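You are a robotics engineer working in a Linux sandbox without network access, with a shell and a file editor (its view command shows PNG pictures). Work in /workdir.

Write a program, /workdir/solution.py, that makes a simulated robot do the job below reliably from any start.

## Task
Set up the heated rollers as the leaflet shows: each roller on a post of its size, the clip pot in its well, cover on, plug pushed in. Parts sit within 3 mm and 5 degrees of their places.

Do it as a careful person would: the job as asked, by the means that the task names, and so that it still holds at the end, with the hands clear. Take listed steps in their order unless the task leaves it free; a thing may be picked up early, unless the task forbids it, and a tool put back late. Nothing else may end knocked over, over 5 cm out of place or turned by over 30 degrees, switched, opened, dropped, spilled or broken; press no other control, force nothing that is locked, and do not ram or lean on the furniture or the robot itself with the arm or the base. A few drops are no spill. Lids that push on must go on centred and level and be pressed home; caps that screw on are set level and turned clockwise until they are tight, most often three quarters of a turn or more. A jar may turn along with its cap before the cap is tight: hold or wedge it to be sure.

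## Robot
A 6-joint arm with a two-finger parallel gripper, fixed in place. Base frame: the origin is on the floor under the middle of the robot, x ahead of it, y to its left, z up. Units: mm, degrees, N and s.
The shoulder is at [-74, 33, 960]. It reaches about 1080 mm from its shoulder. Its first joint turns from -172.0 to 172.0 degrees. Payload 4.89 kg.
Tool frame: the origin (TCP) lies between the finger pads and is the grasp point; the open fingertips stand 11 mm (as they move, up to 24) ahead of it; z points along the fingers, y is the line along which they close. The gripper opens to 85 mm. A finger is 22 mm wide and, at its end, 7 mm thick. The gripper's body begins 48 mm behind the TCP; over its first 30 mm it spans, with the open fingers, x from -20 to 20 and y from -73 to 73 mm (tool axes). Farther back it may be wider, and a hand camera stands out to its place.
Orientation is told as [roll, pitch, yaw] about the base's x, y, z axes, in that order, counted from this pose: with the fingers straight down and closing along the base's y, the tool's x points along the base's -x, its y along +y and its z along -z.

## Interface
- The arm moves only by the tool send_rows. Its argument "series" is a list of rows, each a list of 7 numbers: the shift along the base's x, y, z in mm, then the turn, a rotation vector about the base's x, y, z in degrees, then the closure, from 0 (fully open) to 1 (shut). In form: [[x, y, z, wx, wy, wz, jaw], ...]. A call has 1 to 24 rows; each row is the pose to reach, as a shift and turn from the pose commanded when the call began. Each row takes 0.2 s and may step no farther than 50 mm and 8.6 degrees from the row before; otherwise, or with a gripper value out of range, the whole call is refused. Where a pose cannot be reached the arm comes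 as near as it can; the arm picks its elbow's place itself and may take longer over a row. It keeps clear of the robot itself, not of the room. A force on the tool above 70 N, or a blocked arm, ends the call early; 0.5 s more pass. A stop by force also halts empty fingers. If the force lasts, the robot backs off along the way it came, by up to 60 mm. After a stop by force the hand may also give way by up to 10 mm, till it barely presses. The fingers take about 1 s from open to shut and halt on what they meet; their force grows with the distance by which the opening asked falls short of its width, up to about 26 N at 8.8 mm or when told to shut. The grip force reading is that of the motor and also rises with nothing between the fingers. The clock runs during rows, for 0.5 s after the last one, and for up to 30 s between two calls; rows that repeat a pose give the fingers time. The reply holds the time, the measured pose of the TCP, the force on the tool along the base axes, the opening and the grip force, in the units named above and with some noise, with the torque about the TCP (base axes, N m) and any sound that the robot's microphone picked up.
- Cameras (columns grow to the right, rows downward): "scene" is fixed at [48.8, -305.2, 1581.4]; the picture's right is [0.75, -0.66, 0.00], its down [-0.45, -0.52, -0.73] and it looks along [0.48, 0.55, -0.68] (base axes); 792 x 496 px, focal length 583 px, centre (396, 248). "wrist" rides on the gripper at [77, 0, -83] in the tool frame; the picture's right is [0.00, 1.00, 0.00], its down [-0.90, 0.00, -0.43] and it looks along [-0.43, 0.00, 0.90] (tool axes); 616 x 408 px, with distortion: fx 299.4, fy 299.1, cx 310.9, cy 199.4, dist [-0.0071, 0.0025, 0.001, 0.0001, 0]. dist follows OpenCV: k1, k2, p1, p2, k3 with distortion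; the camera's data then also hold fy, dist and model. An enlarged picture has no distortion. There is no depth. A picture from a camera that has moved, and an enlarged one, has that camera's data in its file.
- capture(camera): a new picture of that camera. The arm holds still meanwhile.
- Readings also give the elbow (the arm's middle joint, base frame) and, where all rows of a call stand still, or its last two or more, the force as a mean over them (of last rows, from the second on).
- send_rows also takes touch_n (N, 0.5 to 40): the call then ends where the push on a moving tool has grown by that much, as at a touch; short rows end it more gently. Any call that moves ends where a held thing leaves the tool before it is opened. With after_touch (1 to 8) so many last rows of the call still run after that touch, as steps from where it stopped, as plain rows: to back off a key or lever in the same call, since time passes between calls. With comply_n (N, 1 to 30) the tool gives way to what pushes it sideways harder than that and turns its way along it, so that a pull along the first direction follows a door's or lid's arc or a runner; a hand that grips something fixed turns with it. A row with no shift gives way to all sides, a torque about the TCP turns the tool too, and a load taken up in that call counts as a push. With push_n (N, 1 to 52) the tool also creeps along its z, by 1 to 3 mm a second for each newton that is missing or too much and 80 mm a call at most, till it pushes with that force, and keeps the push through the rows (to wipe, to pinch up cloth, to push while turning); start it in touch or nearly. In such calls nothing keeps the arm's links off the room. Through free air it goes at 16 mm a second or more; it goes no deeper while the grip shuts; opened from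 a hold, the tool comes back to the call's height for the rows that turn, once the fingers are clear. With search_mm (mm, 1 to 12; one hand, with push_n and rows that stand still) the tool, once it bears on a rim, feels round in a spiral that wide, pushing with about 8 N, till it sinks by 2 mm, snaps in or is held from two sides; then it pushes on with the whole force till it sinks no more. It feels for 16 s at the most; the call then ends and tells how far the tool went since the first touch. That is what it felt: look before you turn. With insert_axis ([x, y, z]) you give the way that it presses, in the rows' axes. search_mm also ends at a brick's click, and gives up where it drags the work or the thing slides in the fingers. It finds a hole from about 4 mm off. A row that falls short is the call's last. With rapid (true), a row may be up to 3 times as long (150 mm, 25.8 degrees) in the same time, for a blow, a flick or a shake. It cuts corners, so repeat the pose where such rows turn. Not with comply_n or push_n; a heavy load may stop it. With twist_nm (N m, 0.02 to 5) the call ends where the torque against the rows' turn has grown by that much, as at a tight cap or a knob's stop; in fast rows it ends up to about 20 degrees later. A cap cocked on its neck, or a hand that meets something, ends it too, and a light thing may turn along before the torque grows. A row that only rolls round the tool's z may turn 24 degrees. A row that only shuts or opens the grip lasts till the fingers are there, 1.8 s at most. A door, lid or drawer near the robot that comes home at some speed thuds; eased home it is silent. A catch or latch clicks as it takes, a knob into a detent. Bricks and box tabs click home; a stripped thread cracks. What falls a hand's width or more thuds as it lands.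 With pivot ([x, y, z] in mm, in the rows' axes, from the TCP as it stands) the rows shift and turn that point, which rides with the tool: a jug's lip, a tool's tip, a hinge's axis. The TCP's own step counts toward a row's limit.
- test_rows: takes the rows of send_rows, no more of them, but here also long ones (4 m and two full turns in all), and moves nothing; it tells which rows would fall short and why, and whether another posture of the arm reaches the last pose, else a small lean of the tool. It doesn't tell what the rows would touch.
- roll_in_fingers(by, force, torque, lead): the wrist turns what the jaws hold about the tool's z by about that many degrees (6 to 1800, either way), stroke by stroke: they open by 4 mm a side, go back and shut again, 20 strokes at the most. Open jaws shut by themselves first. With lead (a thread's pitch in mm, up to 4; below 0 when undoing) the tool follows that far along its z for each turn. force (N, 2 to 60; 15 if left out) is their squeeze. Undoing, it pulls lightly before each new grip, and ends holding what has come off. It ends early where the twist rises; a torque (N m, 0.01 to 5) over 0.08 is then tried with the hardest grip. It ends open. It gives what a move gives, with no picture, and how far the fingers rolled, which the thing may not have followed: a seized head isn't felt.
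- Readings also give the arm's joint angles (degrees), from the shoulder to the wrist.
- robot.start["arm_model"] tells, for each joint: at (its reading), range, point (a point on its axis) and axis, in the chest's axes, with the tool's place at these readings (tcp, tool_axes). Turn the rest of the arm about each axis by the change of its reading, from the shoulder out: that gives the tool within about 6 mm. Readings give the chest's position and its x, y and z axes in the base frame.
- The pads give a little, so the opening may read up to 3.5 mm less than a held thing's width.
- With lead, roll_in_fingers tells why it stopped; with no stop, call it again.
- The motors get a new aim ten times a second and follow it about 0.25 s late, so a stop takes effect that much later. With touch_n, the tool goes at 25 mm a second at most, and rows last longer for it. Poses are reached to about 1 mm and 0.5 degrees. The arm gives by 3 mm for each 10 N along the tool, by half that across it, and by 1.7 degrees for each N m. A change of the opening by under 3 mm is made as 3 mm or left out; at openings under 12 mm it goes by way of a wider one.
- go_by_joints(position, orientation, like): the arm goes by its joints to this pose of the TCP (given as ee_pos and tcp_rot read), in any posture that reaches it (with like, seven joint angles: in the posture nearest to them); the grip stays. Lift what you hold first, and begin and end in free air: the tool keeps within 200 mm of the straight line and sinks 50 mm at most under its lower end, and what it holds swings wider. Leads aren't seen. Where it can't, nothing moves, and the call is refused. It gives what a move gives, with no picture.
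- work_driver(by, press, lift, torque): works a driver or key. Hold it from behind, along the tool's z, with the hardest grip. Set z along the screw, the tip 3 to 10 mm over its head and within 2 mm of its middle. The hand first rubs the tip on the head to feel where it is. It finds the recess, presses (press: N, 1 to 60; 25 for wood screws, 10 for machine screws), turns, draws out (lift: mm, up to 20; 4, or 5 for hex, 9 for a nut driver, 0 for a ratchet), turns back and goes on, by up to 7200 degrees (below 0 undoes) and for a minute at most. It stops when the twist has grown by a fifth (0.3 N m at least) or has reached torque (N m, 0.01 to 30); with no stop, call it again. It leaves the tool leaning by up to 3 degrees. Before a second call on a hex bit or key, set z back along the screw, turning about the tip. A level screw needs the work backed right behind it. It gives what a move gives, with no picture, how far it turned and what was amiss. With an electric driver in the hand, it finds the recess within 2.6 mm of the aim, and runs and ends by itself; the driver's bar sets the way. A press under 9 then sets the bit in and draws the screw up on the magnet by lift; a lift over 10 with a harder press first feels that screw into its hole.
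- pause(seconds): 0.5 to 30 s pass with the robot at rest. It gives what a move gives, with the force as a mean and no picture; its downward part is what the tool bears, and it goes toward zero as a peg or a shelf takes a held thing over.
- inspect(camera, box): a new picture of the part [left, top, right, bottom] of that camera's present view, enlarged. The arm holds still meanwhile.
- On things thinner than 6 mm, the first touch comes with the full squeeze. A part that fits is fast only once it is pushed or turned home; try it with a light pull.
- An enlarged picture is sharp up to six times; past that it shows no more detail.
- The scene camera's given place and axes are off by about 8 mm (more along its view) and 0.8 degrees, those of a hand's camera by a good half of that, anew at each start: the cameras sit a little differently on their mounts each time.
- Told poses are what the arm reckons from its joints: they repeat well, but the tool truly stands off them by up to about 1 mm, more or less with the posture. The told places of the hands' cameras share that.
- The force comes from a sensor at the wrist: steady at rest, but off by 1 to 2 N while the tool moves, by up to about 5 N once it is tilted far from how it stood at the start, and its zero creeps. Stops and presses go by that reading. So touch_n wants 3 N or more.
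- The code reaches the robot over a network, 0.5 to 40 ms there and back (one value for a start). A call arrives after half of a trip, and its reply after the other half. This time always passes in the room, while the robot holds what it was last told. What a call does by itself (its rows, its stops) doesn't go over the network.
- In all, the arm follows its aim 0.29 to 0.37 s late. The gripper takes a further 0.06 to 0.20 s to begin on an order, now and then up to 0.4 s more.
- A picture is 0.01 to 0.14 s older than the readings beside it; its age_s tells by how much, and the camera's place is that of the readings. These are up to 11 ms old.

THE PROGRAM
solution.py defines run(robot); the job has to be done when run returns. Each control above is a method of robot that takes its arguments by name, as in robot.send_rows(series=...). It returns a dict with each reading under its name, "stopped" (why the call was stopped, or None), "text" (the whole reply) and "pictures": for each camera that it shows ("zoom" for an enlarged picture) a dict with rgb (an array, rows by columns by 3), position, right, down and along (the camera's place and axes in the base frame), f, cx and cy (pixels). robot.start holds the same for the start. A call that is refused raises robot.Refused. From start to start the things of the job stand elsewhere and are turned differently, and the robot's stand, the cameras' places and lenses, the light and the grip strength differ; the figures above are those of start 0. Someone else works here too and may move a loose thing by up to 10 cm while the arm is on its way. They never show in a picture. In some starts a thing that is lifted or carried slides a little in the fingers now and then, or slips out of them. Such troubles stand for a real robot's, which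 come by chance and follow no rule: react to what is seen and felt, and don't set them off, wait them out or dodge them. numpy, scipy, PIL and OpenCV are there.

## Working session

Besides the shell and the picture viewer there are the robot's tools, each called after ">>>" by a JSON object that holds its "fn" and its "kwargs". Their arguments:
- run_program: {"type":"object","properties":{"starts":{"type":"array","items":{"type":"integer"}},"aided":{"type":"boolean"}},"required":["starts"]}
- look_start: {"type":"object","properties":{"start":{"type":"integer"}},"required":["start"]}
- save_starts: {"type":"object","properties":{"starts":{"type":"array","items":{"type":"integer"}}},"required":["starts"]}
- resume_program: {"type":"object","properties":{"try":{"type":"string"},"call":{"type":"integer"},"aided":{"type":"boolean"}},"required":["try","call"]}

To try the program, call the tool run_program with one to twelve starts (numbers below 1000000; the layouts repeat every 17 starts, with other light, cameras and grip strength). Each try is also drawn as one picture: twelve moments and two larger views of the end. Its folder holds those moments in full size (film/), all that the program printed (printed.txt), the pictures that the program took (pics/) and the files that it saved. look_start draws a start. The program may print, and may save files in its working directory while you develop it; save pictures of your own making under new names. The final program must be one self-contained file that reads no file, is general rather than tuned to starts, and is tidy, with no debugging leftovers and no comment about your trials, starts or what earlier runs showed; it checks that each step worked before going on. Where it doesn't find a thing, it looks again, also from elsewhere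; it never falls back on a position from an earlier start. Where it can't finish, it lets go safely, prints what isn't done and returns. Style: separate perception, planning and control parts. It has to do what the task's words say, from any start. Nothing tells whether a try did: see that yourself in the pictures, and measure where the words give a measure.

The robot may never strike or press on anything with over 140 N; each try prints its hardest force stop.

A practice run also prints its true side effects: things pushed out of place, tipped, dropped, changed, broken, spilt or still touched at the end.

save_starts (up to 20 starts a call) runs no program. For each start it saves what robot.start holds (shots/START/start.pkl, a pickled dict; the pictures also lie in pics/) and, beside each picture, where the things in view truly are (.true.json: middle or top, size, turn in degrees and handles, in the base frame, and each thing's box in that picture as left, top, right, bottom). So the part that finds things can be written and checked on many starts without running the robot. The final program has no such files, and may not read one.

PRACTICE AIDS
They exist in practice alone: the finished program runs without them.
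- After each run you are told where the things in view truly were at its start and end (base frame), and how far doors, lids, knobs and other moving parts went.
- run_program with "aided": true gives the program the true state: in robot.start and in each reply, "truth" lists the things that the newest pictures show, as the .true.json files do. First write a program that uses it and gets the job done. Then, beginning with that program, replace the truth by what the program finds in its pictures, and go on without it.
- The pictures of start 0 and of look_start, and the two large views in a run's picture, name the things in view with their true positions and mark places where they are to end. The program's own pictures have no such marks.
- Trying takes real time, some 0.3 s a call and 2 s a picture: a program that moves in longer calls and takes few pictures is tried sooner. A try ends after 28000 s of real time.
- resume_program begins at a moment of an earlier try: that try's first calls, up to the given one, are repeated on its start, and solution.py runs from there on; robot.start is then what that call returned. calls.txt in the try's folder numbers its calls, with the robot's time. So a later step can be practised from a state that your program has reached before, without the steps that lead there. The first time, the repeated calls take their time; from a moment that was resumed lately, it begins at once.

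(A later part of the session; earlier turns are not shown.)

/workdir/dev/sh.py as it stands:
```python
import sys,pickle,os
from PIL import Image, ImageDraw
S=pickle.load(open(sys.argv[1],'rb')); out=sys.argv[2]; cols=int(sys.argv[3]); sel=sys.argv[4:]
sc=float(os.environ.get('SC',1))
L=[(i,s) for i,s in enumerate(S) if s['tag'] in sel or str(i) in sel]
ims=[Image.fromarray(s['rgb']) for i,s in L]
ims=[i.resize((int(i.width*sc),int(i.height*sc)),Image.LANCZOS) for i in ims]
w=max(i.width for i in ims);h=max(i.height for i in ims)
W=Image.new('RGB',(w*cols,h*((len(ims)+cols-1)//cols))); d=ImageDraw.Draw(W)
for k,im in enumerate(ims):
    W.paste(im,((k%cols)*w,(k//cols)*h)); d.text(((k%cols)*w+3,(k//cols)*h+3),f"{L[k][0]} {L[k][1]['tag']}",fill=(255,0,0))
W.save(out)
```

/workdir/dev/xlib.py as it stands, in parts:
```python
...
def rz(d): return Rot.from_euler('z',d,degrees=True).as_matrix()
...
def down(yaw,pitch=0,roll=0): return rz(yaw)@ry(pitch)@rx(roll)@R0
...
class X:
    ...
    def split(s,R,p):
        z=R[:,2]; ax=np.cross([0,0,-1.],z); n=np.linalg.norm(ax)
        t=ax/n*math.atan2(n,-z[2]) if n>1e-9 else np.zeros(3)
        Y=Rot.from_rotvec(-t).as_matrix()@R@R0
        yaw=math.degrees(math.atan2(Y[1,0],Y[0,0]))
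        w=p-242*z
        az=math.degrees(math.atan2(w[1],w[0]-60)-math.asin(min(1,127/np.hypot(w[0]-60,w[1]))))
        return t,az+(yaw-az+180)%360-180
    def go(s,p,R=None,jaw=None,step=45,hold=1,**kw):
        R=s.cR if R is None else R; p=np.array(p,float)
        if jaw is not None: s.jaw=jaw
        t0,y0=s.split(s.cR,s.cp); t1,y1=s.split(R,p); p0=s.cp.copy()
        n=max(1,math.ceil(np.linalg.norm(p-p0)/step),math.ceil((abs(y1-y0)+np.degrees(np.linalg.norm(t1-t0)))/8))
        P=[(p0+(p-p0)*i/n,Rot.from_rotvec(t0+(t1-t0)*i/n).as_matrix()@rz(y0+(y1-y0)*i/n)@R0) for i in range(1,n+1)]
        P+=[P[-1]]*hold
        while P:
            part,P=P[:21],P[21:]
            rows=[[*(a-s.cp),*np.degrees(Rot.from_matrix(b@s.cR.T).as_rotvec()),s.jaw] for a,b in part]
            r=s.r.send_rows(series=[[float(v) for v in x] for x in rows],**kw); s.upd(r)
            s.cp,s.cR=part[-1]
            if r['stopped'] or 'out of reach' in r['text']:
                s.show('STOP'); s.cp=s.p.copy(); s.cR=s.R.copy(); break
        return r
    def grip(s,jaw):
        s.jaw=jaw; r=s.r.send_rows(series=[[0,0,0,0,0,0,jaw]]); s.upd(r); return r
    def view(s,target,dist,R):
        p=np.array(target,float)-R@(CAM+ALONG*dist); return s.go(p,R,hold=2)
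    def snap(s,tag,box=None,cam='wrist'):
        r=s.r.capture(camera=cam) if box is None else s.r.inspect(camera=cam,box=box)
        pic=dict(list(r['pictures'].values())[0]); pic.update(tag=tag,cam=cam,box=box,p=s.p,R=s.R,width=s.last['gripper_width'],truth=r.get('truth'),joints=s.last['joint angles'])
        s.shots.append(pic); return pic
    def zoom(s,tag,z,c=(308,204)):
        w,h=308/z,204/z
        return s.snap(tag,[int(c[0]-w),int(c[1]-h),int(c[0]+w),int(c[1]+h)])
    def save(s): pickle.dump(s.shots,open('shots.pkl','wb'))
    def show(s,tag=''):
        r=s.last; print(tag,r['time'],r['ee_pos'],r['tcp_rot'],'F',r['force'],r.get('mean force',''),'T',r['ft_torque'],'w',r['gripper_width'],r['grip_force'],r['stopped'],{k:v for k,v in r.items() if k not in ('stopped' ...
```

View /workdir/pics/a.png

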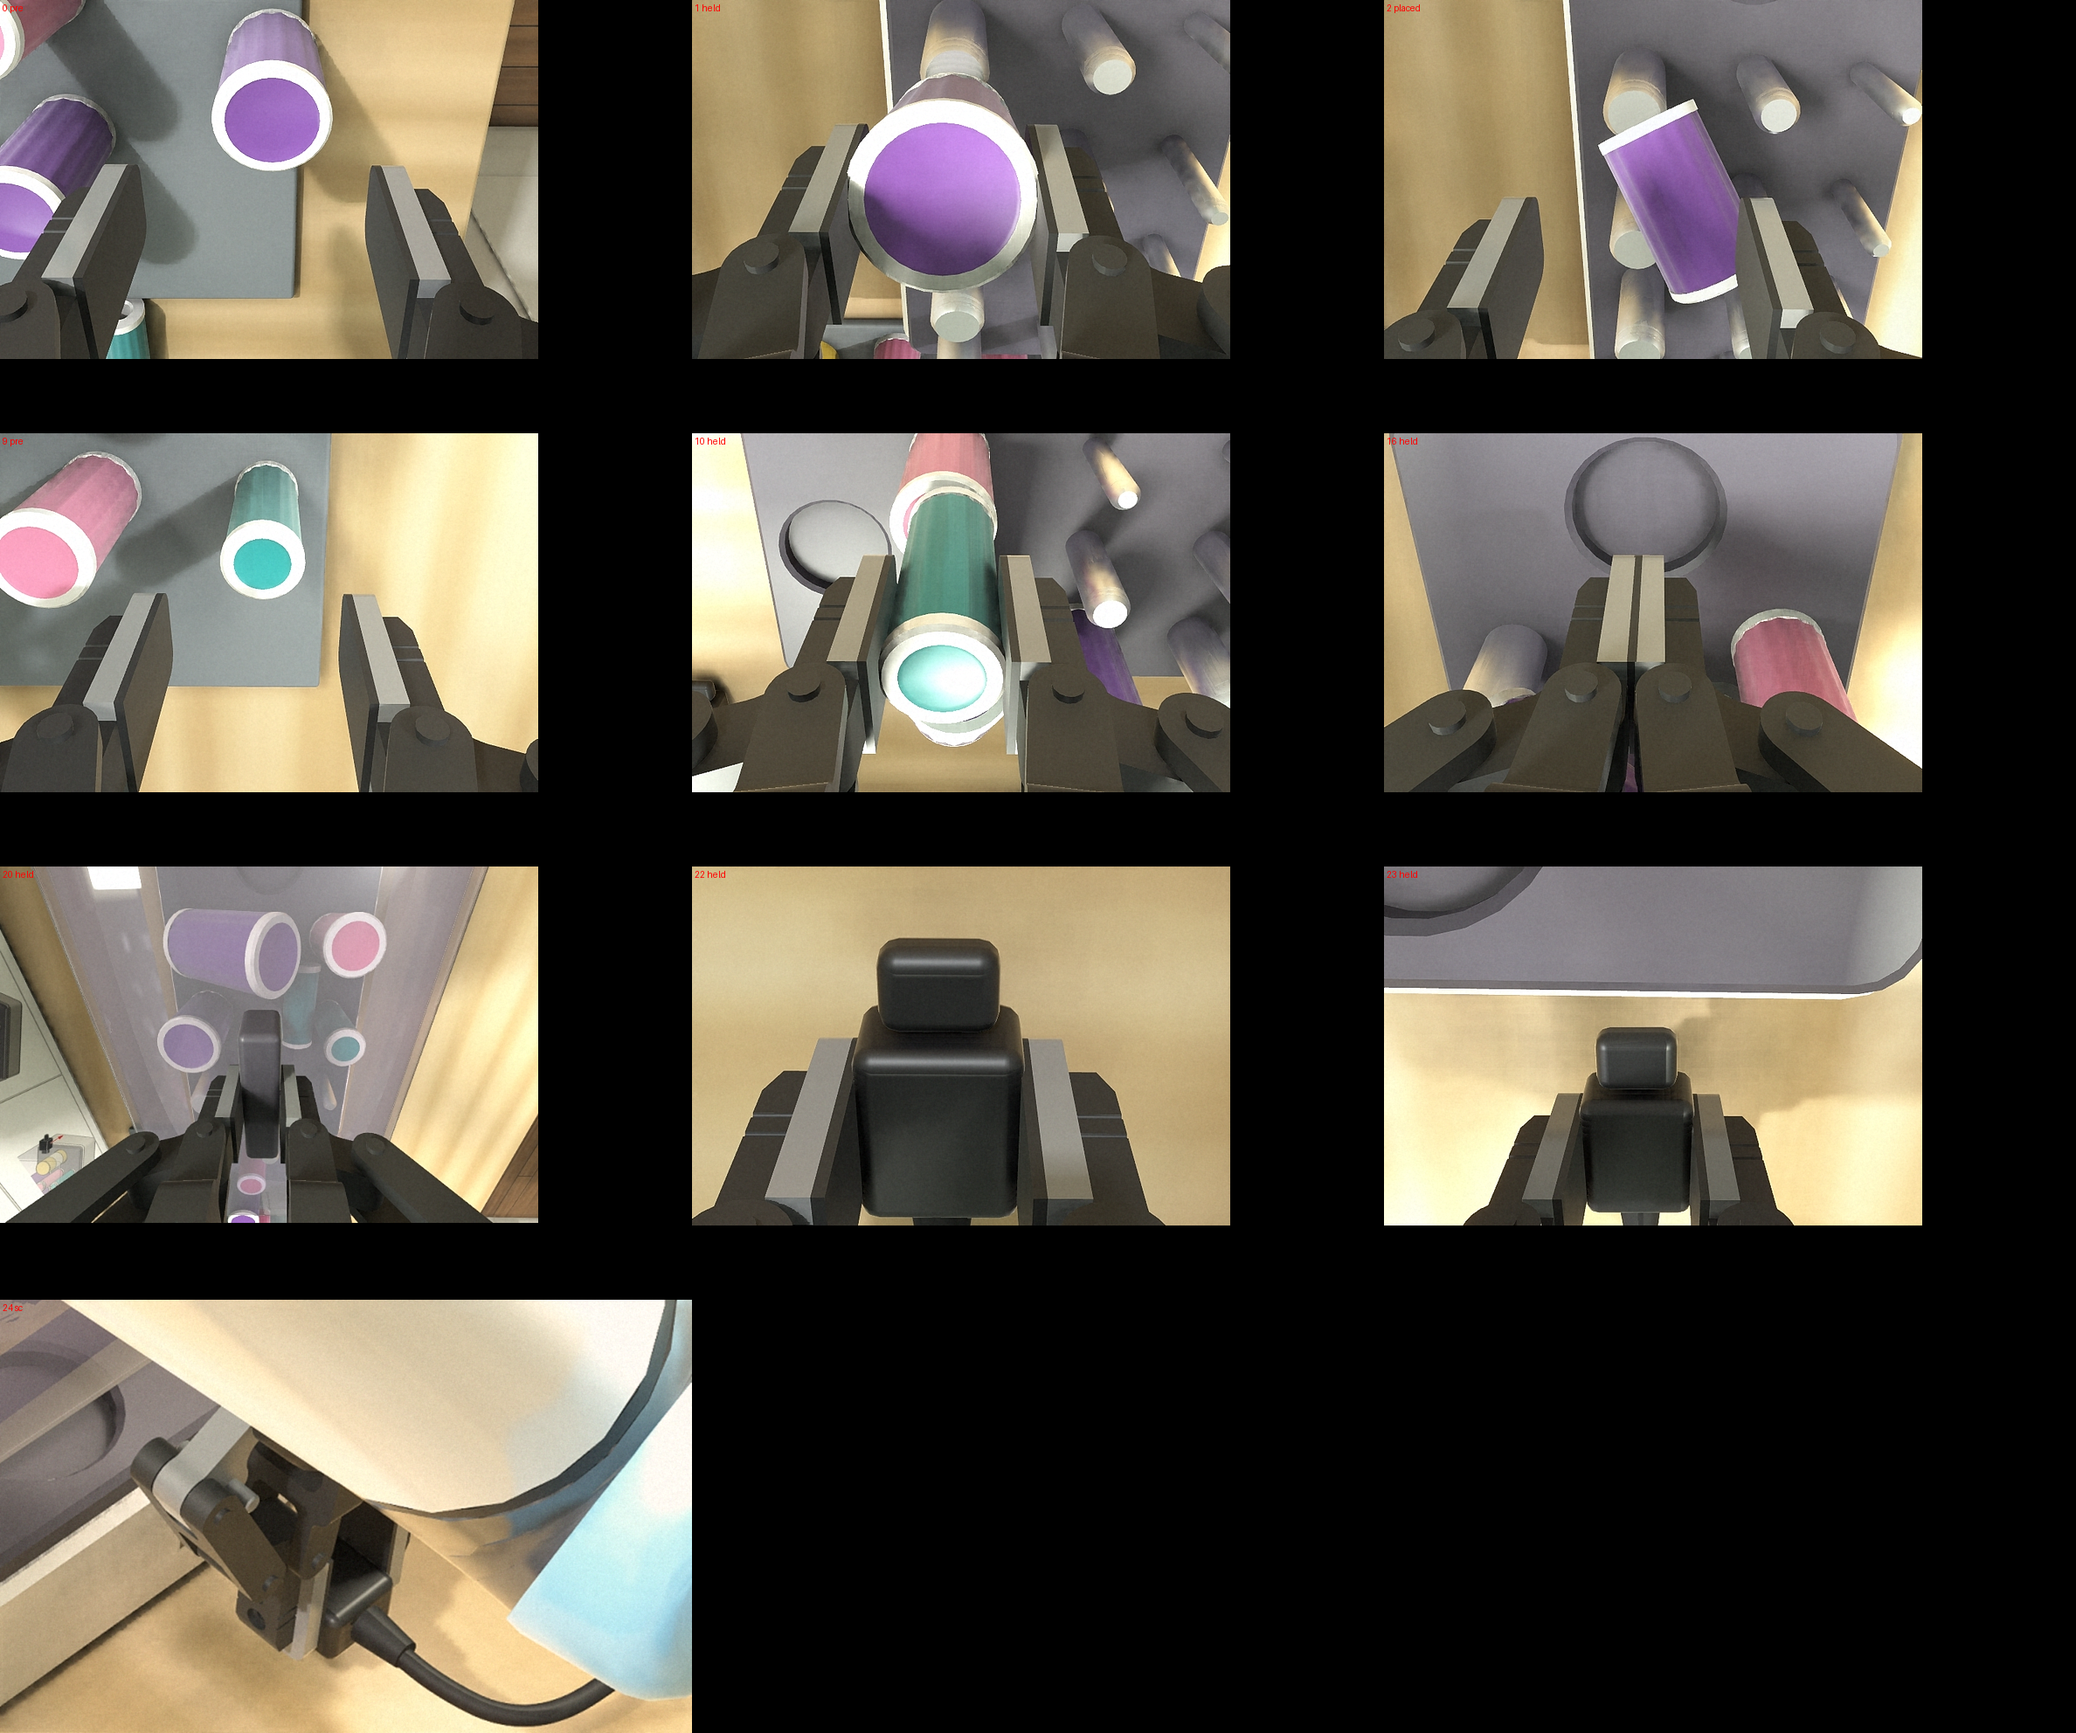

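```bash
cd /workdir/dev && python3 - <<'EOF'
s=open('xlib.py').read()
a=s.index('    def show(')
s=s[:a]+'''    def show(s,tag=''):
        r=s.last; L=[l for l in r['text'].split('\\n') if l.split(':')[0] not in ('time','ee_pos','tcp_rot','force','mean force','ft_torque','gripper_width','grip_force','joint angles','elbow','chest position','chest axes',"joints allow a turn about the tool's z of")]
        print(tag,r['time'],r['ee_pos'],r['tcp_rot'],'F',r.get('mean force',r['force']),'w',r['gripper_width'],[l[:70] for l in L])
'''
s=s.replace("s.show('STOP'); ","")
open('xlib.py','w').write(s)
EOF
cat > e1.py <<'EOF'
H=np.array([555.2,310.6,740]); RH=rz(-89.5)
def W(*p): return H+RH@np.array(p,float)
def jw(w): return 1-w/85.
def tr(x,name):
    t=[t for t in x.truth if name in t['name']][0]
    print('   truth',t['name'],t['centre'],t['yaw'],t['tilt']); return np.array(t['centre'],float)
def run(robot):
    x=X(robot)
    x.go([450,550,950]); c=tr(x,'pot')+[0,0,30]; d=45
    for k in range(2):
        x.go([c[0],c[1],900],down(0),jw(d+14)); x.zoom('pre',1.0001); c=tr(x,'pot')+[0,0,30]
        x.go(c+[0,0,55],hold=2); x.zoom('pre',1.0001); c=tr(x,'pot')+[0,0,30]
    x.go(c+[0,0,-4],hold=2,touch_n=6); x.grip(1); x.show('grip'); x.go([c[0],c[1],900]); x.go([600,500,930]); x.show('lift')
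    p=W(109,0,58); x.go([p[0],p[1],930],down(90)); x.go(p+[0,0,56+8],hold=3); x.zoom('held',2,(308,260))
    x.go(p+[0,0,56-20],touch_n=8); x.show('in'); x.grip(jw(d+8)); x.go([x.p[0],x.p[1],940]); x.zoom('placed',2,(308,220)); tr(x,'pot')
    c=np.array([561,-45,843.])
    x.go([c[0],c[1],940],down(2),jw(40)); x.snap('pre'); tr(x,'cover');x.go(c+[0,0,5],hold=2); x.grip(1); x.show('grip'); x.go([c[0],c[1],1000],hold=3); x.show('lift'); x.snap('held')
    x.go([H[0],H[1],1000],down(90.5),hold=3); x.snap('held'); x.go([H[0],H[1],915],hold=3); x.show('low'); x.snap('held')
    x.go([H[0],H[1],890],touch_n=6); x.show('cover in'); x.snap('held'); tr(x,'cover')
    x.go([H[0],H[1],888],touch_n=20); x.show('cover in'); x.grip(jw(40)); x.go([H[0],H[1],1000]); x.snap('placed'); tr(x,'cover')
    c=np.array([712,90,740.])
    x.go([c[0],c[1],950],down(0,25),jw(44)); x.zoom('pre',2); tr(x,'plug'); x.go(c+[0,0,27]+[8,0,0],hold=2); x.show('at'); x.grip(1); x.show('grip')
    x.go(c+[8,0,60],hold=3); x.show('lift'); x.zoom('held',3,(308,230))
    z=27+15.5
    p=W(145+13+16.5+8+10,29.7,z); x.go([p[0],p[1],800],down(-89.5,25),hold=3); x.show('turn')
    x.go(p,hold=3); x.go(x.cp+p-x.p,hold=3); x.show('front'); x.zoom('held',2,(308,200)); tr(x,'plug')
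    x.go(x.cp-8*RH[:,0],hold=2)
    for k in range(14):
        x.go(x.cp-1.5*RH[:,0],hold=2); x.show('push')
        if np.linalg.norm(x.last['force'])>35: break
    x.zoom('held',2,(308,200)); tr(x,'plug'); tr(x,'roller heater')
    x.grip(jw(40)); x.go(x.cp-60*x.cR[:,2]); x.zoom('placed',2,(308,200)); tr(x,'plug')
    x.go(x.cp+[0,-100,100]); x.view(W(160,30,24),260,down(0,-0,0)); x.zoom('placed',3)
    x.save()
EOF
cat xlib.py e1.py > ../solution.py
```

```text
(no output)
```

>>> {"fn": "run_program", "kwargs": {"starts": [0], "aided": true}}

```text
start 0: the program ran to its end; ended at 88 s after 68 calls; force stops 0; side effects: none; picture: runs/007_start0/film.png
truly, at the start (base frame, mm): large hair roller middle [594.0, 748.0, 779.0], turned 125.0 degrees; large hair roller middle [632.0, 658.0, 779.0], turned -90.0 degrees; large hair roller middle [500.0, 591.0, 779.0], turned -90.0 degrees; large hair roller middle [583.0, 577.0, 779.0], turned 86.0 degrees; medium hair roller middle [380.0, 695.0, 771.0], turned -53.0 degrees; medium hair roller middle [572.0, 509.0, 779.0], turned 31.0 degrees; medium hair roller middle [645.0, 512.0, 779.0], turned -155.0 degrees; medium hair roller middle [566.0, 658.0, 779.0], turned -90.0 degrees; small hair roller middle [500.0, 658.0, 779.0], turned -90.0 degrees; small hair roller middle [510.0, 497.0, 779.0], turned 36.0 degrees; small hair roller middle [769.0, 667.0, 752.0], turned 89.0 degrees; small hair roller middle [632.0, 591.0, 779.0], turned -90.0 degrees; clip pot middle [708.0, 521.0, 778.0], turned -90.0 degrees; roller cover middle [561.0, -45.0, 791.0], turned 2.0 degrees; heater plug middle [704.0, 90.0, 748.0], turned 90.0 degrees
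truly, at the end (base frame, mm): small hair roller middle [510.0, 497.0, 779.0], turned 36.0 degrees; clip pot middle [557.0, 203.0, 820.0], turned 0.0 degrees; roller cover middle [556.0, 311.0, 841.0], turned 91.0 degrees; heater plug middle [587.0, 159.0, 764.0], turned 1.0 degrees; roller heater middle [556.0, 312.0, 793.0], turned -89.0 degrees; heater cord middle [823.0, 50.0, 771.0]; roller leaflet middle [887.0, 346.0, 873.0], turned -85.0 degrees
2, 2.2] F [0.19, -0.53, 0.26] w 16.1 []
lift 33.8 [560.8, -44.9, 999.8] [-0.1, 0.2, 2.3] F [-0.37, 0.08, -2.81] w 16.1 []
low 39.1 [555.3, 310.2, 914.7] [-0.4, 0.0, 90.4] F [-0.23, 0.18, -3.39] w 16.1 []
cover in 40.8 [555.3, 310.2, 898.1] [-0.3, 0.1, 90.4] F [-0.4, -0.1, -2.2] w 16.1 ['stopped in row 2: the force on the tool changed by as much as was aske']
   truth roller cover [555.0, 310.0, 842.0] 90.0 0
cover in 42.0 [555.2, 310.2, 898.1] [-0.3, 0.1, 90.4] F [-0.3, 0.3, -2.4] w 16.1 ['stopped in row 2: the force on the tool changed by as much as was aske']
   truth roller cover [555.0, 310.0, 841.0] 90.0 0
   truth heater plug [704.0, 90.0, 748.0] 90.0 90
at 50.6 [720.5, 89.6, 766.8] [0.0, 25.1, 0.0] F [0.33, -1.49, 0.15] w 44.4 []
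grip 52.0 [720.5, 89.6, 766.9] [0.0, 25.1, 0.0] F [-0.02, -1.35, 0.94] w 24.0 []
lift 53.4 [721.2, 90.4, 800.0] [0.0, 25.1, 0.0] F [-0.13, -1.31, 0.25] w 24.0 []
turn 57.9 [587.2, 119.1, 799.8] [-0.2, 25.0, -89.6] F [0.39, -1.76, -1.71] w 24.0 []
front 60.7 [586.9, 118.5, 782.4] [-0.2, 25.0, -89.6] F [0.21, -1.82, -1.44] w 24.0 []
   truth heater plug [587.0, 135.0, 764.0] 1.0 90
push 63.2 [586.6, 127.7, 782.2] [-0.2, 25.0, -89.6] F [0.26, -2.16, -1.44] w 24.0 []
push 64.4 [586.2, 128.5, 782.5] [-0.2, 25.0, -89.6] F [-1.36, -4.77, -0.89] w 24.0 []
push 65.6 [586.1, 129.8, 782.5] [-0.3, 25.0, -89.5] F [-2.56, -5.54, -1.18] w 24.0 []
push 66.9 [585.8, 132.0, 782.4] [-0.3, 24.9, -89.5] F [-2.14, -5.73, -1.43] w 24.0 []
push 68.1 [585.8, 133.0, 782.5] [-0.3, 24.9, -89.5] F [-2.18, -6.11, -1.51] w 24.0 []
push 69.3 [585.7, 133.9, 782.5] [-0.3, 24.8, -89.5] F [-2.22, -7.47, -1.6] w 24.0 []
push 70.5 [586.2, 134.7, 782.7] [-0.4, 24.7, -89.5] F [-4.08, -9.94, -1.5] w 24.0 []
push 71.8 [585.7, 135.5, 782.7] [-0.3, 24.6, -89.6] F [-2.64, -11.51, -1.94] w 24.0 []
push 73.0 [585.9, 137.9, 782.7] [-0.4, 24.7, -89.5] F [-4.0, -9.46, -1.78] w 24.0 []
push 74.2 [586.0, 139.5, 782.6] [-0.3, 24.7, -89.6] F [-2.6, -9.76, -2.11] w 24.0 ['heard: snap']
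push 75.4 [586.0, 139.6, 782.7] [-0.3, 24.6, -89.7] F [-3.16, -13.92, -2.27] w 24.0 []
push 76.7 [586.3, 140.3, 782.8] [-0.3, 24.4, -89.8] F [-3.52, -16.72, -2.62] w 24.0 []
push 77.9 [587.4, 141.8, 782.7] [-0.1, 24.4, -89.7] F [-0.32, -17.52, -3.85] w 24.0 []
push 79.1 [587.6, 142.2, 782.7] [-0.1, 24.4, -89.7] F [-0.53, -18.33, -3.75] w 24.0 []
   truth heater plug [587.0, 159.0, 764.0] 1.0 89
   truth roller heater [556.0, 312.0, 793.0] -89.0 0
   truth heater plug [587.0, 159.0, 764.0] 1.0 90
```

```bash
cd /workdir; head -22 runs/007_start0/printed.txt; S=runs/007_start0/shots.pkl; SC=0.7 python3 dev/sh.py $S pics/a.png 4 1 4 7 10 13 14 15 17
```

```text
   truth clip pot [708.0, 521.0, 778.0] -90.0 0
   truth clip pot [708.0, 521.0, 778.0] -90.0 0
   truth clip pot [708.0, 521.0, 778.0] -90.0 0
   truth clip pot [708.0, 521.0, 778.0] -90.0 0
   truth clip pot [708.0, 521.0, 778.0] -90.0 0
grip 13.7 [708.3, 521.1, 803.6] [0.0, 0.0, 0.0] F [-0.17, 0.02, -0.07] w 44.4 []
lift 16.5 [600.2, 500.0, 930.2] [0.0, 0.0, 0.0] F [0.2, 0.0, -0.6] w 44.4 []
in 23.0 [556.0, 201.8, 845.8] [0.2, 0.0, 89.9] F [-1.0, -0.1, 0.7] w 44.4 ['stopped in row 1: the force on the tool changed by as much as was aske']
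   truth clip pot [556.0, 202.0, 820.0] 0.0 0
   truth roller cover [561.0, -45.0, 791.0] 2.0 0
grip 31.8 [561.3, -44.5, 848.1] [-0.1, 0.2, 2.2] F [0.19, -0.53, 0.26] w 16.1 []
lift 33.8 [560.8, -44.9, 999.8] [-0.1, 0.2, 2.3] F [-0.37, 0.08, -2.81] w 16.1 []
low 39.1 [555.3, 310.2, 914.7] [-0.4, 0.0, 90.4] F [-0.23, 0.18, -3.39] w 16.1 []
cover in 40.8 [555.3, 310.2, 898.1] [-0.3, 0.1, 90.4] F [-0.4, -0.1, -2.2] w 16.1 ['stopped in row 2: the force on the tool changed by as much as was aske']
   truth roller cover [555.0, 310.0, 842.0] 90.0 0
cover in 42.0 [555.2, 310.2, 898.1] [-0.3, 0.1, 90.4] F [-0.3, 0.3, -2.4] w 16.1 ['stopped in row 2: the force on the tool changed by as much as was aske']
   truth roller cover [555.0, 310.0, 841.0] 90.0 0
   truth heater plug [704.0, 90.0, 748.0] 90.0 90
at 50.6 [720.5, 89.6, 766.8] [0.0, 25.1, 0.0] F [0.33, -1.49, 0.15] w 44.4 []
grip 52.0 [720.5, 89.6, 766.9] [0.0, 25.1, 0.0] F [-0.02, -1.35, 0.94] w 24.0 []
lift 53.4 [721.2, 90.4, 800.0] [0.0, 25.1, 0.0] F [-0.13, -1.31, 0.25] w 24.0 []
turn 57.9 [587.2, 119.1, 799.8] [-0.2, 25.0, -89.6] F [0.39, -1.76, -1.71] w 24.0 []
```

View /workdir/pics/a.png

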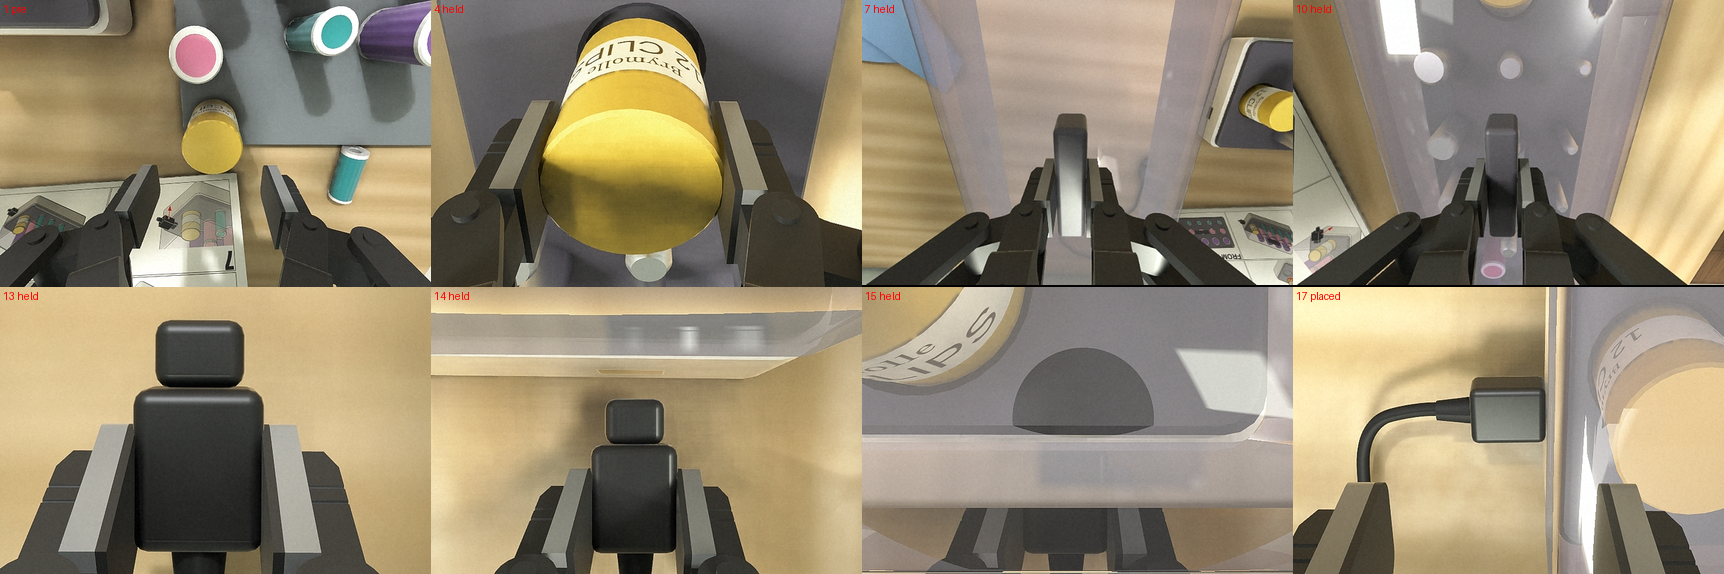

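```bash
mkdir -p /workdir/src && cd /workdir/src && cat > a_head.py <<'EOF'
"""Sets up a heated roller set: rollers on their posts, clip pot, cover, plug.

The file has five parts: the sizes of the things, geometry, perception, planning, and control
with the job itself. Lengths are in mm, angles in degrees, poses are 4 x 4 matrices.
"""
import itertools
import math
from dataclasses import dataclass, field
from functools import cached_property

import cv2
import numpy as np
from scipy import ndimage, optimize
from scipy.spatial.transform import Rotation

# ======================================================================================
# The things
# ======================================================================================


@dataclass(frozen=True)
class Kind:
    """A kind of cylindrical part. Its frame: origin in the middle, z toward its top."""
    name: str
    radius: float
    length: float
    hue: float
    count: int


LARGE = Kind("large roller", 19.0, 62.0, 275.0, 4)
MEDIUM = Kind("medium roller", 16.0, 62.0, 343.0, 4)
SMALL = Kind("small roller", 12.5, 62.0, 172.0, 4)
POT = Kind("clip pot", 22.5, 60.0, 46.0, 1)
KINDS = (LARGE, MEDIUM, SMALL, POT)  # in the leaflet's order

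# Heater frame: origin on the table under its middle, x toward the well, y toward the large posts.
HEATER_HALF = (145.0, 78.0)
LEDGE_HEIGHT = 50.0
DECK_HALF = (141.2, 74.0)
DECK_HEIGHT = 58.0
POST_HEIGHT = 106.0
POST_COLUMNS = (55.0, -1.0, -57.0, -113.0)
POST_ROWS = {LARGE: 46.0, MEDIUM: -3.0, SMALL: -48.0}
POST_TOP_RADII = {LARGE: 9.0, MEDIUM: 6.0, SMALL: 3.0}
WELL = (109.0, 0.0, 50.0)
INLET = (145.0, 30.0, 24.0)
INLET_HALF = (9.9, 5.3)

# Cover frame: origin in the middle of its rim, x along the handle.
COVER_HALF = (145.0, 78.0)
COVER_HEIGHT = 81.0
HANDLE_HALF = (35.0, 8.0, 11.0)

# Plug frame: origin in the middle of its body, x toward the nose.
PLUG_HALF = (15.0, 12.0, 8.5)
NOSE_HALF = (6.25, 8.5, 4.2)
NOSE_LENGTH = 13.0

MAT_HALF = (135.0, 130.0)
MAT_HEIGHT = 8.0
USUAL_TABLE_HEIGHT = 740.0  # only where the search begins; the height is then measured

FULL_OPENING = 85.0


class Trouble(Exception):
    """A step did not work; the job looks again and goes on from what it finds."""


class GiveUp(Exception):
    """The job cannot be finished."""
EOF
cat > b_geometry.py <<'EOF'


# ======================================================================================
# Geometry
# ======================================================================================

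X, Y, Z = np.eye(3)


def unit(v):
    v = np.asarray(v, float)
    return v / np.maximum(np.linalg.norm(v, axis=-1, keepdims=True), 1e-12)


def angle_between(a, b):
    return math.degrees(math.acos(np.clip(unit(a) @ unit(b), -1, 1)))


def wrap(angle):
    return (angle + 180) % 360 - 180


def turn(vector):
    """The rotation matrix of a rotation vector in degrees."""
    return Rotation.from_rotvec(np.radians(vector)).as_matrix()


def turn_vector(rotation):
    return np.degrees(Rotation.from_matrix(rotation).as_rotvec())


def turn_onto(a, b):
    """The least rotation that takes direction a to direction b."""
    axis = np.cross(a, b)
    if np.linalg.norm(axis) < 1e-9:
        axis = np.cross(a, X if abs(a[0]) < 0.9 else Y)
    return turn(unit(axis) * angle_between(a, b))


def frame(position=(0, 0, 0), rotation=None):
    pose = np.eye(4)
    pose[:3, 3] = position
    if rotation is not None:
        pose[:3, :3] = rotation
    return pose


def level(position, yaw):
    return frame(position, turn(Z * yaw))


def yaw_of(pose):
    return math.degrees(math.atan2(pose[1, 0], pose[0, 0]))


def inverse(pose):
    return frame(-pose[:3, :3].T @ pose[:3, 3], pose[:3, :3].T)


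def carry(pose, points):
    return np.asarray(points, float) @ pose[:3, :3].T + pose[:3, 3]


def shifted(pose, shift):
    return frame(pose[:3, 3] + shift, pose[:3, :3])


def nudged(pose, step):
    """The pose after a shift and a turn (six numbers) along and about its own axes."""
    return pose @ frame(step[:3], turn(step[3:6]))


def gap(a, b):
    """The distance and the angle between two poses."""
    return (np.linalg.norm(a[:3, 3] - b[:3, 3]),
            np.linalg.norm(turn_vector(a[:3, :3].T @ b[:3, :3])))


def ring(radius, height=0.0, count=24):
    a = np.arange(count) * 2 * np.pi / count
    return np.stack([radius * np.cos(a), radius * np.sin(a), np.full(count, float(height))], 1)


def lattice(xs, ys, zs):
    return np.array(list(itertools.product(xs, ys, zs)), float)


POINTING_DOWN = np.diag([-1.0, 1.0, -1.0])


def tool_rotation(yaw, pitch=0.0):
    """Fingers down; with a positive pitch the fingertips swing toward the camera's side."""
    return turn(Z * yaw) @ turn(Y * pitch) @ POINTING_DOWN


def fingertip_reach(opening):
    """How far the fingertips stand ahead of the TCP."""
    return math.sqrt(57 ** 2 - (opening / 2 - 5.5) ** 2) - 32.4


@dataclass(eq=False)
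class Box:
    pose: np.ndarray
    half: tuple

    @property
    def extent(self):
        return float(np.linalg.norm(self.half))

    def distance(self, points):
        q = np.abs((points - self.pose[:3, 3]) @ self.pose[:3, :3]) - self.half
        return np.linalg.norm(np.maximum(q, 0), axis=-1) + np.minimum(q.max(-1), 0)


@dataclass(eq=False)
class Cylinder:
    pose: np.ndarray
    radius: float
    length: float

    @property
    def extent(self):
        return math.hypot(self.radius, self.length / 2)

    def distance(self, points):
        q = (points - self.pose[:3, 3]) @ self.pose[:3, :3]
        out = np.hypot(q[..., 0], q[..., 1]) - self.radius
        over = np.abs(q[..., 2]) - self.length / 2
        return (np.hypot(np.maximum(out, 0), np.maximum(over, 0))
                + np.minimum(np.maximum(out, over), 0))


@dataclass(eq=False)
class Part:
    """A roller or the pot, where it was last seen."""
    kind: Kind
    pose: np.ndarray
    score: float = 1.0

    @property
    def centre(self):
        return self.pose[:3, 3]

    @property
    def axis(self):
        return self.pose[:3, 2]

    @property
    def top(self):
        return self.centre + self.axis * self.kind.length / 2

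    @property
    def tilt(self):
        return angle_between(self.axis, Z)

    @property
    def solid(self):
        return Cylinder(self.pose, self.kind.radius, self.kind.length)


def axis_frame(centre, axis):
    return frame(centre, turn_onto(Z, unit(axis)))


def seats(kind):
    """Where the middles of the parts of this kind belong, in the heater's frame."""
    if kind is POT:
        return [np.add(WELL, Z * kind.length / 2)]
    return [np.array([x, POST_ROWS[kind], DECK_HEIGHT + kind.length / 2]) for x in POST_COLUMNS]
EOF
cat > d_arm.py <<'EOF'


# ======================================================================================
# Planning
# ======================================================================================

class Kinematics:
    """Closed-form joint angles of the arm, elbow up, for many tool poses at once."""

    def __init__(self, start):
        model = start["arm_model"]
        points = np.array(model["point"], float)
        side = np.array(model["axis"][1], float)
        flat = points - np.outer((points - points[0]) @ side, side)
        self.origin = np.array(start["chest position"], float) + points[0]
        self.upper_arm = np.linalg.norm(flat[3] - flat[1])
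        self.forearm = np.linalg.norm(flat[4] - flat[3])
        self.offset = (points[5] - points[0]) @ side
        tool_z = np.array(model["tool_axes"], float)[2]
        from_wrist = np.array(model["tcp"], float) - points[5]
        self.hand = from_wrist @ tool_z
        self.wrist = np.linalg.norm(from_wrist - self.hand * tool_z)

    def solve(self, poses):
        """Joint angles (n x 6), the margin to the nearest limit, and balls that fill the links."""
        x, z = poses[:, :3, 0], poses[:, :3, 2]
        centre = poses[:, :3, 3] - self.hand * z - self.origin
        radius = np.maximum(np.hypot(centre[:, 0], centre[:, 1]), self.offset + 1)
        swing = np.arctan2(centre[:, 1], centre[:, 0]) - np.arcsin(self.offset / radius)
        out = np.stack([np.cos(swing), np.sin(swing), 0 * swing], 1)
        side = np.cross(Z, out)
        link = unit(np.cross(z, side))
        knee = centre - self.wrist * link - self.offset * side
        ahead, up = (knee * out).sum(1), knee[:, 2]
        a, b = self.upper_arm, self.forearm
        elbow = np.arccos(np.clip((ahead ** 2 + up ** 2 - a * a - b * b) / (2 * a * b), -1, 1))
        shoulder = np.arctan2(ahead, up) - np.arctan2(b * np.sin(elbow), a + b * np.cos(elbow))
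        link_angle = np.arctan2(link[:, 2], (link * out).sum(1))
        joints = np.degrees(np.stack([
            swing, shoulder, elbow, shoulder + elbow + link_angle,
            np.arccos(np.clip(-(z * side).sum(1), -1, 1)),
            np.arctan2((np.cross(link, x) * z).sum(1), -(link * x).sum(1))], 1))
        low = np.array([-165, -60, 12, 15, 25, -170])
        high = np.array([165, 105, 150, 215, 155, 170])
        margin = np.minimum(joints - low, high - joints).min(1)
        bend = a * (np.sin(shoulder)[:, None] * out + np.cos(shoulder)[:, None] * Z)
        balls = [bend + (knee - bend) * t + 7 * side for t in (0, 0.2, 0.4, 0.6, 0.8, 1)]
        balls += [knee - 25 * side, knee + 70 * side, knee + self.offset * side,
                  knee + self.offset * side - 25 * link, centre - 45 * link, centre,
                  centre - 25 * z, centre + 50 * z]
        return joints, margin, np.stack(balls, 1) + self.origin

    LINK_RADIUS = 54.0

    def between(self, start, goal, step=15.0, swing=6.0):
        """Poses from start (left out) to goal, turning the way round that the wrist allows."""
        joints = self.solve(np.stack([start, goal]))[0]
        leans = [turn_onto(-Z, pose[:3, 2]) for pose in (start, goal)]
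        yaws = [yaw_of(lean.T @ pose[:3, :3] @ POINTING_DOWN)
                for lean, pose in zip(leans, (start, goal))]
        expected = np.diff(joints[:, 0] - joints[:, 5])[0]
        spin = expected + wrap(yaws[1] - yaws[0] - expected)
        lean, other = (turn_vector(r) for r in leans)
        shift = goal[:3, 3] - start[:3, 3]
        count = max(1, math.ceil(np.linalg.norm(shift) / step),
                    math.ceil((abs(spin) + np.linalg.norm(other - lean)) / swing))
        t = np.arange(1, count + 1)[:, None] / count
        poses = np.tile(np.eye(4), (count, 1, 1))
        poses[:, :3, 3] = start[:3, 3] + t * shift
        poses[:, :3, :3] = (turn(lean + t * (other - lean)) @ turn((yaws[0] + t * spin) * Z)
                            @ POINTING_DOWN)
        return poses


def finger_balls(opening):
    """Points on the two fingers, as rows of x, y, z and radius in the tool's frame."""
    inner, tip = opening / 2, fingertip_reach(opening)
    across = np.linspace(-11, 11, 5)
    points = np.concatenate([
        lattice(across, (inner, inner + 7.5), (tip,)),
        lattice(across, (inner, inner + 14.5), tip - np.linspace(6.5, 38, 5)),
        lattice((-11, 11), (inner + 7,), tip - np.linspace(6.5, 38, 5))])
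    points = np.concatenate([points, points * (1, -1, 1)])
    return np.column_stack([points, np.zeros(len(points))])


def body_balls(opening):
    """Balls that fill the linkages, the palm, the housing and the hand camera."""
    inner, tip = opening / 2, fingertip_reach(opening)
    balls = []

    def bar(start, end, xs, radius, count):
        for t, x, sign in itertools.product(np.linspace(0, 1, count), xs, (1, -1)):
            y, z = np.add(start, t * np.subtract(end, start))
            balls.append((x, sign * y, z, radius))

    bar((inner + 8, tip - 45), (13, -80), (-13, 0, 13), 7, 4)
    bar((inner + 25, tip - 51), (58 + inner / 10, -68 - inner / 2), (-8, 8), 7.5, 5)
    bar((inner + 17, tip - 47), (inner + 17, tip - 47), (-8, 8), 7, 1)
    bar((8, -60), (32, -80), (-9, 9), 12, 3)
    balls += [(*p, 12) for p in ring(29, -100, 12)]
    balls += [(0, 0, z, 43) for z in (-130, -160)]
    balls += [(82, 0, -100, 25), (55, 0, -115, 14), (-43, 9, -103, 20), (-43, -9, -103, 20)]
    return np.array(balls, float)


def hand_balls(opening):
    return np.concatenate([finger_balls(opening), body_balls(opening)])


def clearance(poses, balls, solids, floor=None, limit=40.0):
    """For each pose, the least distance (up to limit) from its balls to the solids and floor."""
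    points = balls[:, :3] @ poses[:, :3, :3].transpose(0, 2, 1) + poses[:, None, :3, 3]
    return points_clearance(points, balls[:, 3], solids, floor, limit)


def points_clearance(points, radii, solids, floor=None, limit=40.0):
    room = np.full(points.shape[:2], limit)
    radii = np.broadcast_to(radii, room.shape)
    if floor is not None:
        room = np.minimum(room, points[..., 2] - radii - floor)
    low, high = points.min(0), points.max(0)
    for solid in solids:
        centre = solid.pose[:3, 3]
        apart = np.linalg.norm(np.clip(centre, low, high) - centre, axis=1)
        near = np.flatnonzero(apart - radii[0] < solid.extent + limit)
        if len(near):
            room[:, near] = np.minimum(room[:, near],
                                       solid.distance(points[:, near]) - radii[:, near])
    return room.min(1)
EOF
cat > f_control.py <<'EOF'


# ======================================================================================
# Control
# ======================================================================================

class Hand:
    """Sends motions to the robot and keeps its latest readings."""

    def __init__(self, robot, kinematics):
        self.robot = robot
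        self.kinematics = kinematics
        self.reading = robot.start
        self.closure = 0.0
        self.sounds = []

    @property
    def pose(self):
        turned = Rotation.from_euler("xyz", self.reading["tcp_rot"], degrees=True).as_matrix()
        return frame(self.reading["ee_pos"], turned @ POINTING_DOWN)

    @property
    def opening(self):
        return float(np.clip(self.reading["gripper_width"], 0, FULL_OPENING))

    @property
    def force(self):
        return np.array(self.reading.get("mean force", self.reading["force"]), float)

    def send(self, rows, **options):
        series = [[*map(float, row), self.closure] for row in rows]
        self.reading = self.robot.send_rows(series=series, **options)
        self.sounds += [line for line in self.reading["text"].splitlines() if "heard" in line]
        return self.reading["stopped"]

    def follow(self, poses, **options):
        """Goes through the poses, one to a row. Returns why it stopped early, or None."""
        base = self.pose
        for first in range(0, len(poses), 21):
            chunk = poses[first:first + 21]
            rows = [[*(pose[:3, 3] - base[:3, 3]), *turn_vector(pose[:3, :3] @ base[:3, :3].T)]
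                    for pose in chunk]
            stopped = self.send(rows, **options)
            if stopped:
                return stopped
            if "out of reach" in self.reading["text"]:
                return "out of reach"
            base = chunk[-1]
        return None

    def move(self, *waypoints, step=45.0):
        """Moves through free air, pausing at each waypoint so that no corner is cut."""
        poses, last = [], self.pose
        for pose in waypoints:
            poses += [*self.kinematics.between(last, pose, step, 8.0), pose]
            last = pose
        stopped = self.follow(poses)
        if stopped:
            raise Trouble(f"a move ended early ({stopped})")

    def settle(self, pose, tolerance=0.45):
        """Takes out what is left between the arm's pose and the one asked."""
        for _ in range(3):
            distance, angle = gap(self.pose, pose)
            if distance < tolerance and angle < 0.3:
                break
            self.move(pose)

    def feel(self, goal, touch, step=5.0):
        """Moves straight toward the goal until it is there or meets a push of so many newtons."""
        poses = [*self.kinematics.between(self.pose, goal, step, 3.0), goal]
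        stopped = self.follow(poses, touch_n=touch)
        if stopped and "as much as was asked" not in stopped:
            raise Trouble(f"a move ended early ({stopped})")
        return bool(stopped)

    def aim_fingers(self, opening):
        """Sets the opening that the fingers take during the next motion."""
        self.closure = float(np.clip(1 - opening / FULL_OPENING, 0, 1))

    def set_fingers(self, opening):
        self.aim_fingers(opening)
        self.send([np.zeros(6)])

    def picture(self, camera="wrist", box=None):
        if box is None:
            return self.robot.capture(camera=camera)["pictures"][camera]
        return self.robot.inspect(camera=camera, box=[int(v) for v in box])["pictures"]["zoom"]
EOF
cd ../dev; cat > t_ik.py <<'EOF'
import pickle
S=pickle.load(open('/workdir/runs/005_start0/shots.pkl','rb')); st=pickle.load(open('/workdir/shots/0/start.pkl','rb'))
K=Kinematics(st); print(K.__dict__)
for s in S[::4]:
    j,m,b=K.solve(frame(s['p'],s['R'])[None]); print(np.round(j[0],1),np.delete(s['joints'],2),round(m[0]))
EOF
cat ../src/{a_head,b_geometry,d_arm,f_control}.py t_ik.py > /tmp/t.py; python3 /tmp/t.py
```

```text
{'origin': array([ 5.99e+01, -3.00e-01,  9.60e+02]), 'upper_arm': np.float64(425.02456626077947), 'forearm': np.float64(392.01440024124514), 'offset': np.float64(134.01989), 'hand': np.float64(242.04382), 'wrist': np.float64(99.9892803730417)}
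[  5.4  -5.8 109.2  69.2  62.1  34.8] [  5.4  -5.8 109.2  69.2 117.9 -34.9] 37
[  5.4  -5.8 109.2  69.2  62.1  34.8] [  5.4  -5.8 109.2  69.2 117.9 -34.9] 37
[  5.4  -5.8 109.2  69.2  62.1  34.8] [  5.4  -5.8 109.2  69.2 117.9 -34.9] 37
[  5.6  -5.7 109.2  69.2  61.9 124.4] [   5.6   -5.8  109.3   69.3  118.1 -124.5] 37
[ -4.1  24.5  98.2 122.6  89.9   4.2] [ -4.1  24.4  98.3 122.6  90.1  -4.2] 52
[ -6.6  29.2  89.2 112.4  98.  -52.9] [ -6.6  29.2  89.2 112.4  82.   52.8] 57
[-16.2  20.3  82.4  78.8  83.3  14.9] [-16.2  20.3  82.4  78.8  96.7 -14.9] 58
[-36.1  -2.5 114.7 111.1 100.1  96.4] [-36.2  -2.5 114.8 111.1  79.9 -96.5] 35
[ 41.6  38.5  58.2  96.7  89.9 -41.5] [41.6 38.5 58.2 96.7 90.1 41.5] 46
[ 33.9  25.9  83.3 118.1  94.2  25.4] [ 33.9  25.9  83.3 118.1  85.8 -25.4] 61
[ 31.5  45.5  52.6  98.3  90.  -41.5] [31.5 45.5 52.7 98.3 90.  41.5] 41
```

```bash
cd /workdir/src && python3 - <<'EOF'
s=open('d_arm.py').read()
s=s.replace("np.arccos(np.clip(-(z * side).sum(1), -1, 1))","np.arccos(np.clip((z * side).sum(1), -1, 1))").replace("np.arctan2((np.cross(link, x) * z).sum(1)","np.arctan2((np.cross(x, link) * z).sum(1)")
open('d_arm.py','w').write(s)
EOF
cd ../dev; cat ../src/{a_head,b_geometry,d_arm,f_control}.py t_ik.py > /tmp/t.py; python3 /tmp/t.py | tail -2
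cat > e2.py <<'EOF'
import pickle
CAM=np.array([77.,0,-83]); ALONG=np.array([-0.43,0,0.903])
def run(robot):
    K=Kinematics(robot.start); hand=Hand(robot,K); shots=[]
    T=robot.start['truth']; pl=[t for t in T if 'plug' in t['name']][0]
    hy=pl['yaw']-180; H=level([*pl['centre'][:2],740],hy)@frame([-220,-149.3,0])
    def snap(tag,cam='wrist',box=None):
        r=robot.capture(camera=cam) if box is None else robot.inspect(camera=cam,box=box)
        p=dict(list(r['pictures'].values())[0]); p.update(tag=tag,tool=hand.pose,opening=hand.opening,truth=r['truth'],cam=cam); shots.append(p)
    def view(target,dist,yaw,pitch,low=940):
        best=None
        for dy in (0,15,-15,30,-30,45,-45,60,-60,90,-90):
            for dp in (0,-8,-16,-24,-32,-40):
                for k in (1,0.9,1.1):
                    R=tool_rotation(yaw+dy,pitch+dp); P=frame(np.array(target)-R@(CAM+ALONG*dist*k),R)
                    j,m,b=K.solve(P[None]); c=abs(dy)/2+abs(dp)+abs(k-1)*50
                    bh=carry(inverse(H),b[0]); ph=carry(inverse(H),P[:3,3])
                    if m[0]>4 and P[2,3]>low and ph[1]<190+max(0,ph[2]-200)*0.5 and bh[:,1].max()<300 and (best is None or c<best[0]): best=(c,P)
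        if best is None: print('no view'); return False
        P=best[1]; path=K.between(hand.pose,P); 
        if K.solve(path)[1].min()<0: print('path margin',K.solve(path)[1].min())
        try: hand.move(P)
        except Trouble as e: print(e)
        return True
    hc=carry(H,[0,0,70]); y0=hy+90
    view(hc,330,y0,5); snap('h0')
    view(hc,360,y0+80,15); snap('h1')
    view(hc,360,y0-80,-5); snap('h2')
    ro=[t for t in T if 'hair' in t['name'] or 'pot' in t['name']]
    c=np.array([t['centre'] for t in ro]); m=(c.min(0)+c.max(0))/2
    view(m,420,y0+10,5); snap('s0'); 
    view(m,400,y0+80,5); snap('s1'); 
    view(m,400,y0-50,15); snap('s2'); snap('scene','scene')
    for t in ro:
        if t['tilt'] or 'pot' in t['name']:
            az=math.degrees(math.atan2(t['centre'][1],t['centre'][0]-60))
            if view(t['centre'],230,az,0,880): snap('close')
    view(carry(H,[260,-20,50]),450,y0-20,10); snap('c0')
    cv=[t for t in T if 'cover' in t['name']][0]
    view(np.array(cv['centre'])+[0,0,30],330,wrap(2*(cv['yaw']-y0))/2+y0,15); snap('c1')
    view(pl['centre'],260,y0,10); snap('p0',box=[206,136,410,272])
    pickle.dump(dict(shots=shots,H=H,start=robot.start),open('data.pkl','wb'))
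EOF
cat ../src/{a_head,b_geometry,d_arm,f_control}.py e2.py > ../solution.py
```

```text
[ 33.9  25.9  83.3 118.1  85.8 -25.4] [ 33.9  25.9  83.3 118.1  85.8 -25.4] 61
[31.5 45.5 52.6 98.3 90.  41.5] [31.5 45.5 52.7 98.3 90.  41.5] 41
```

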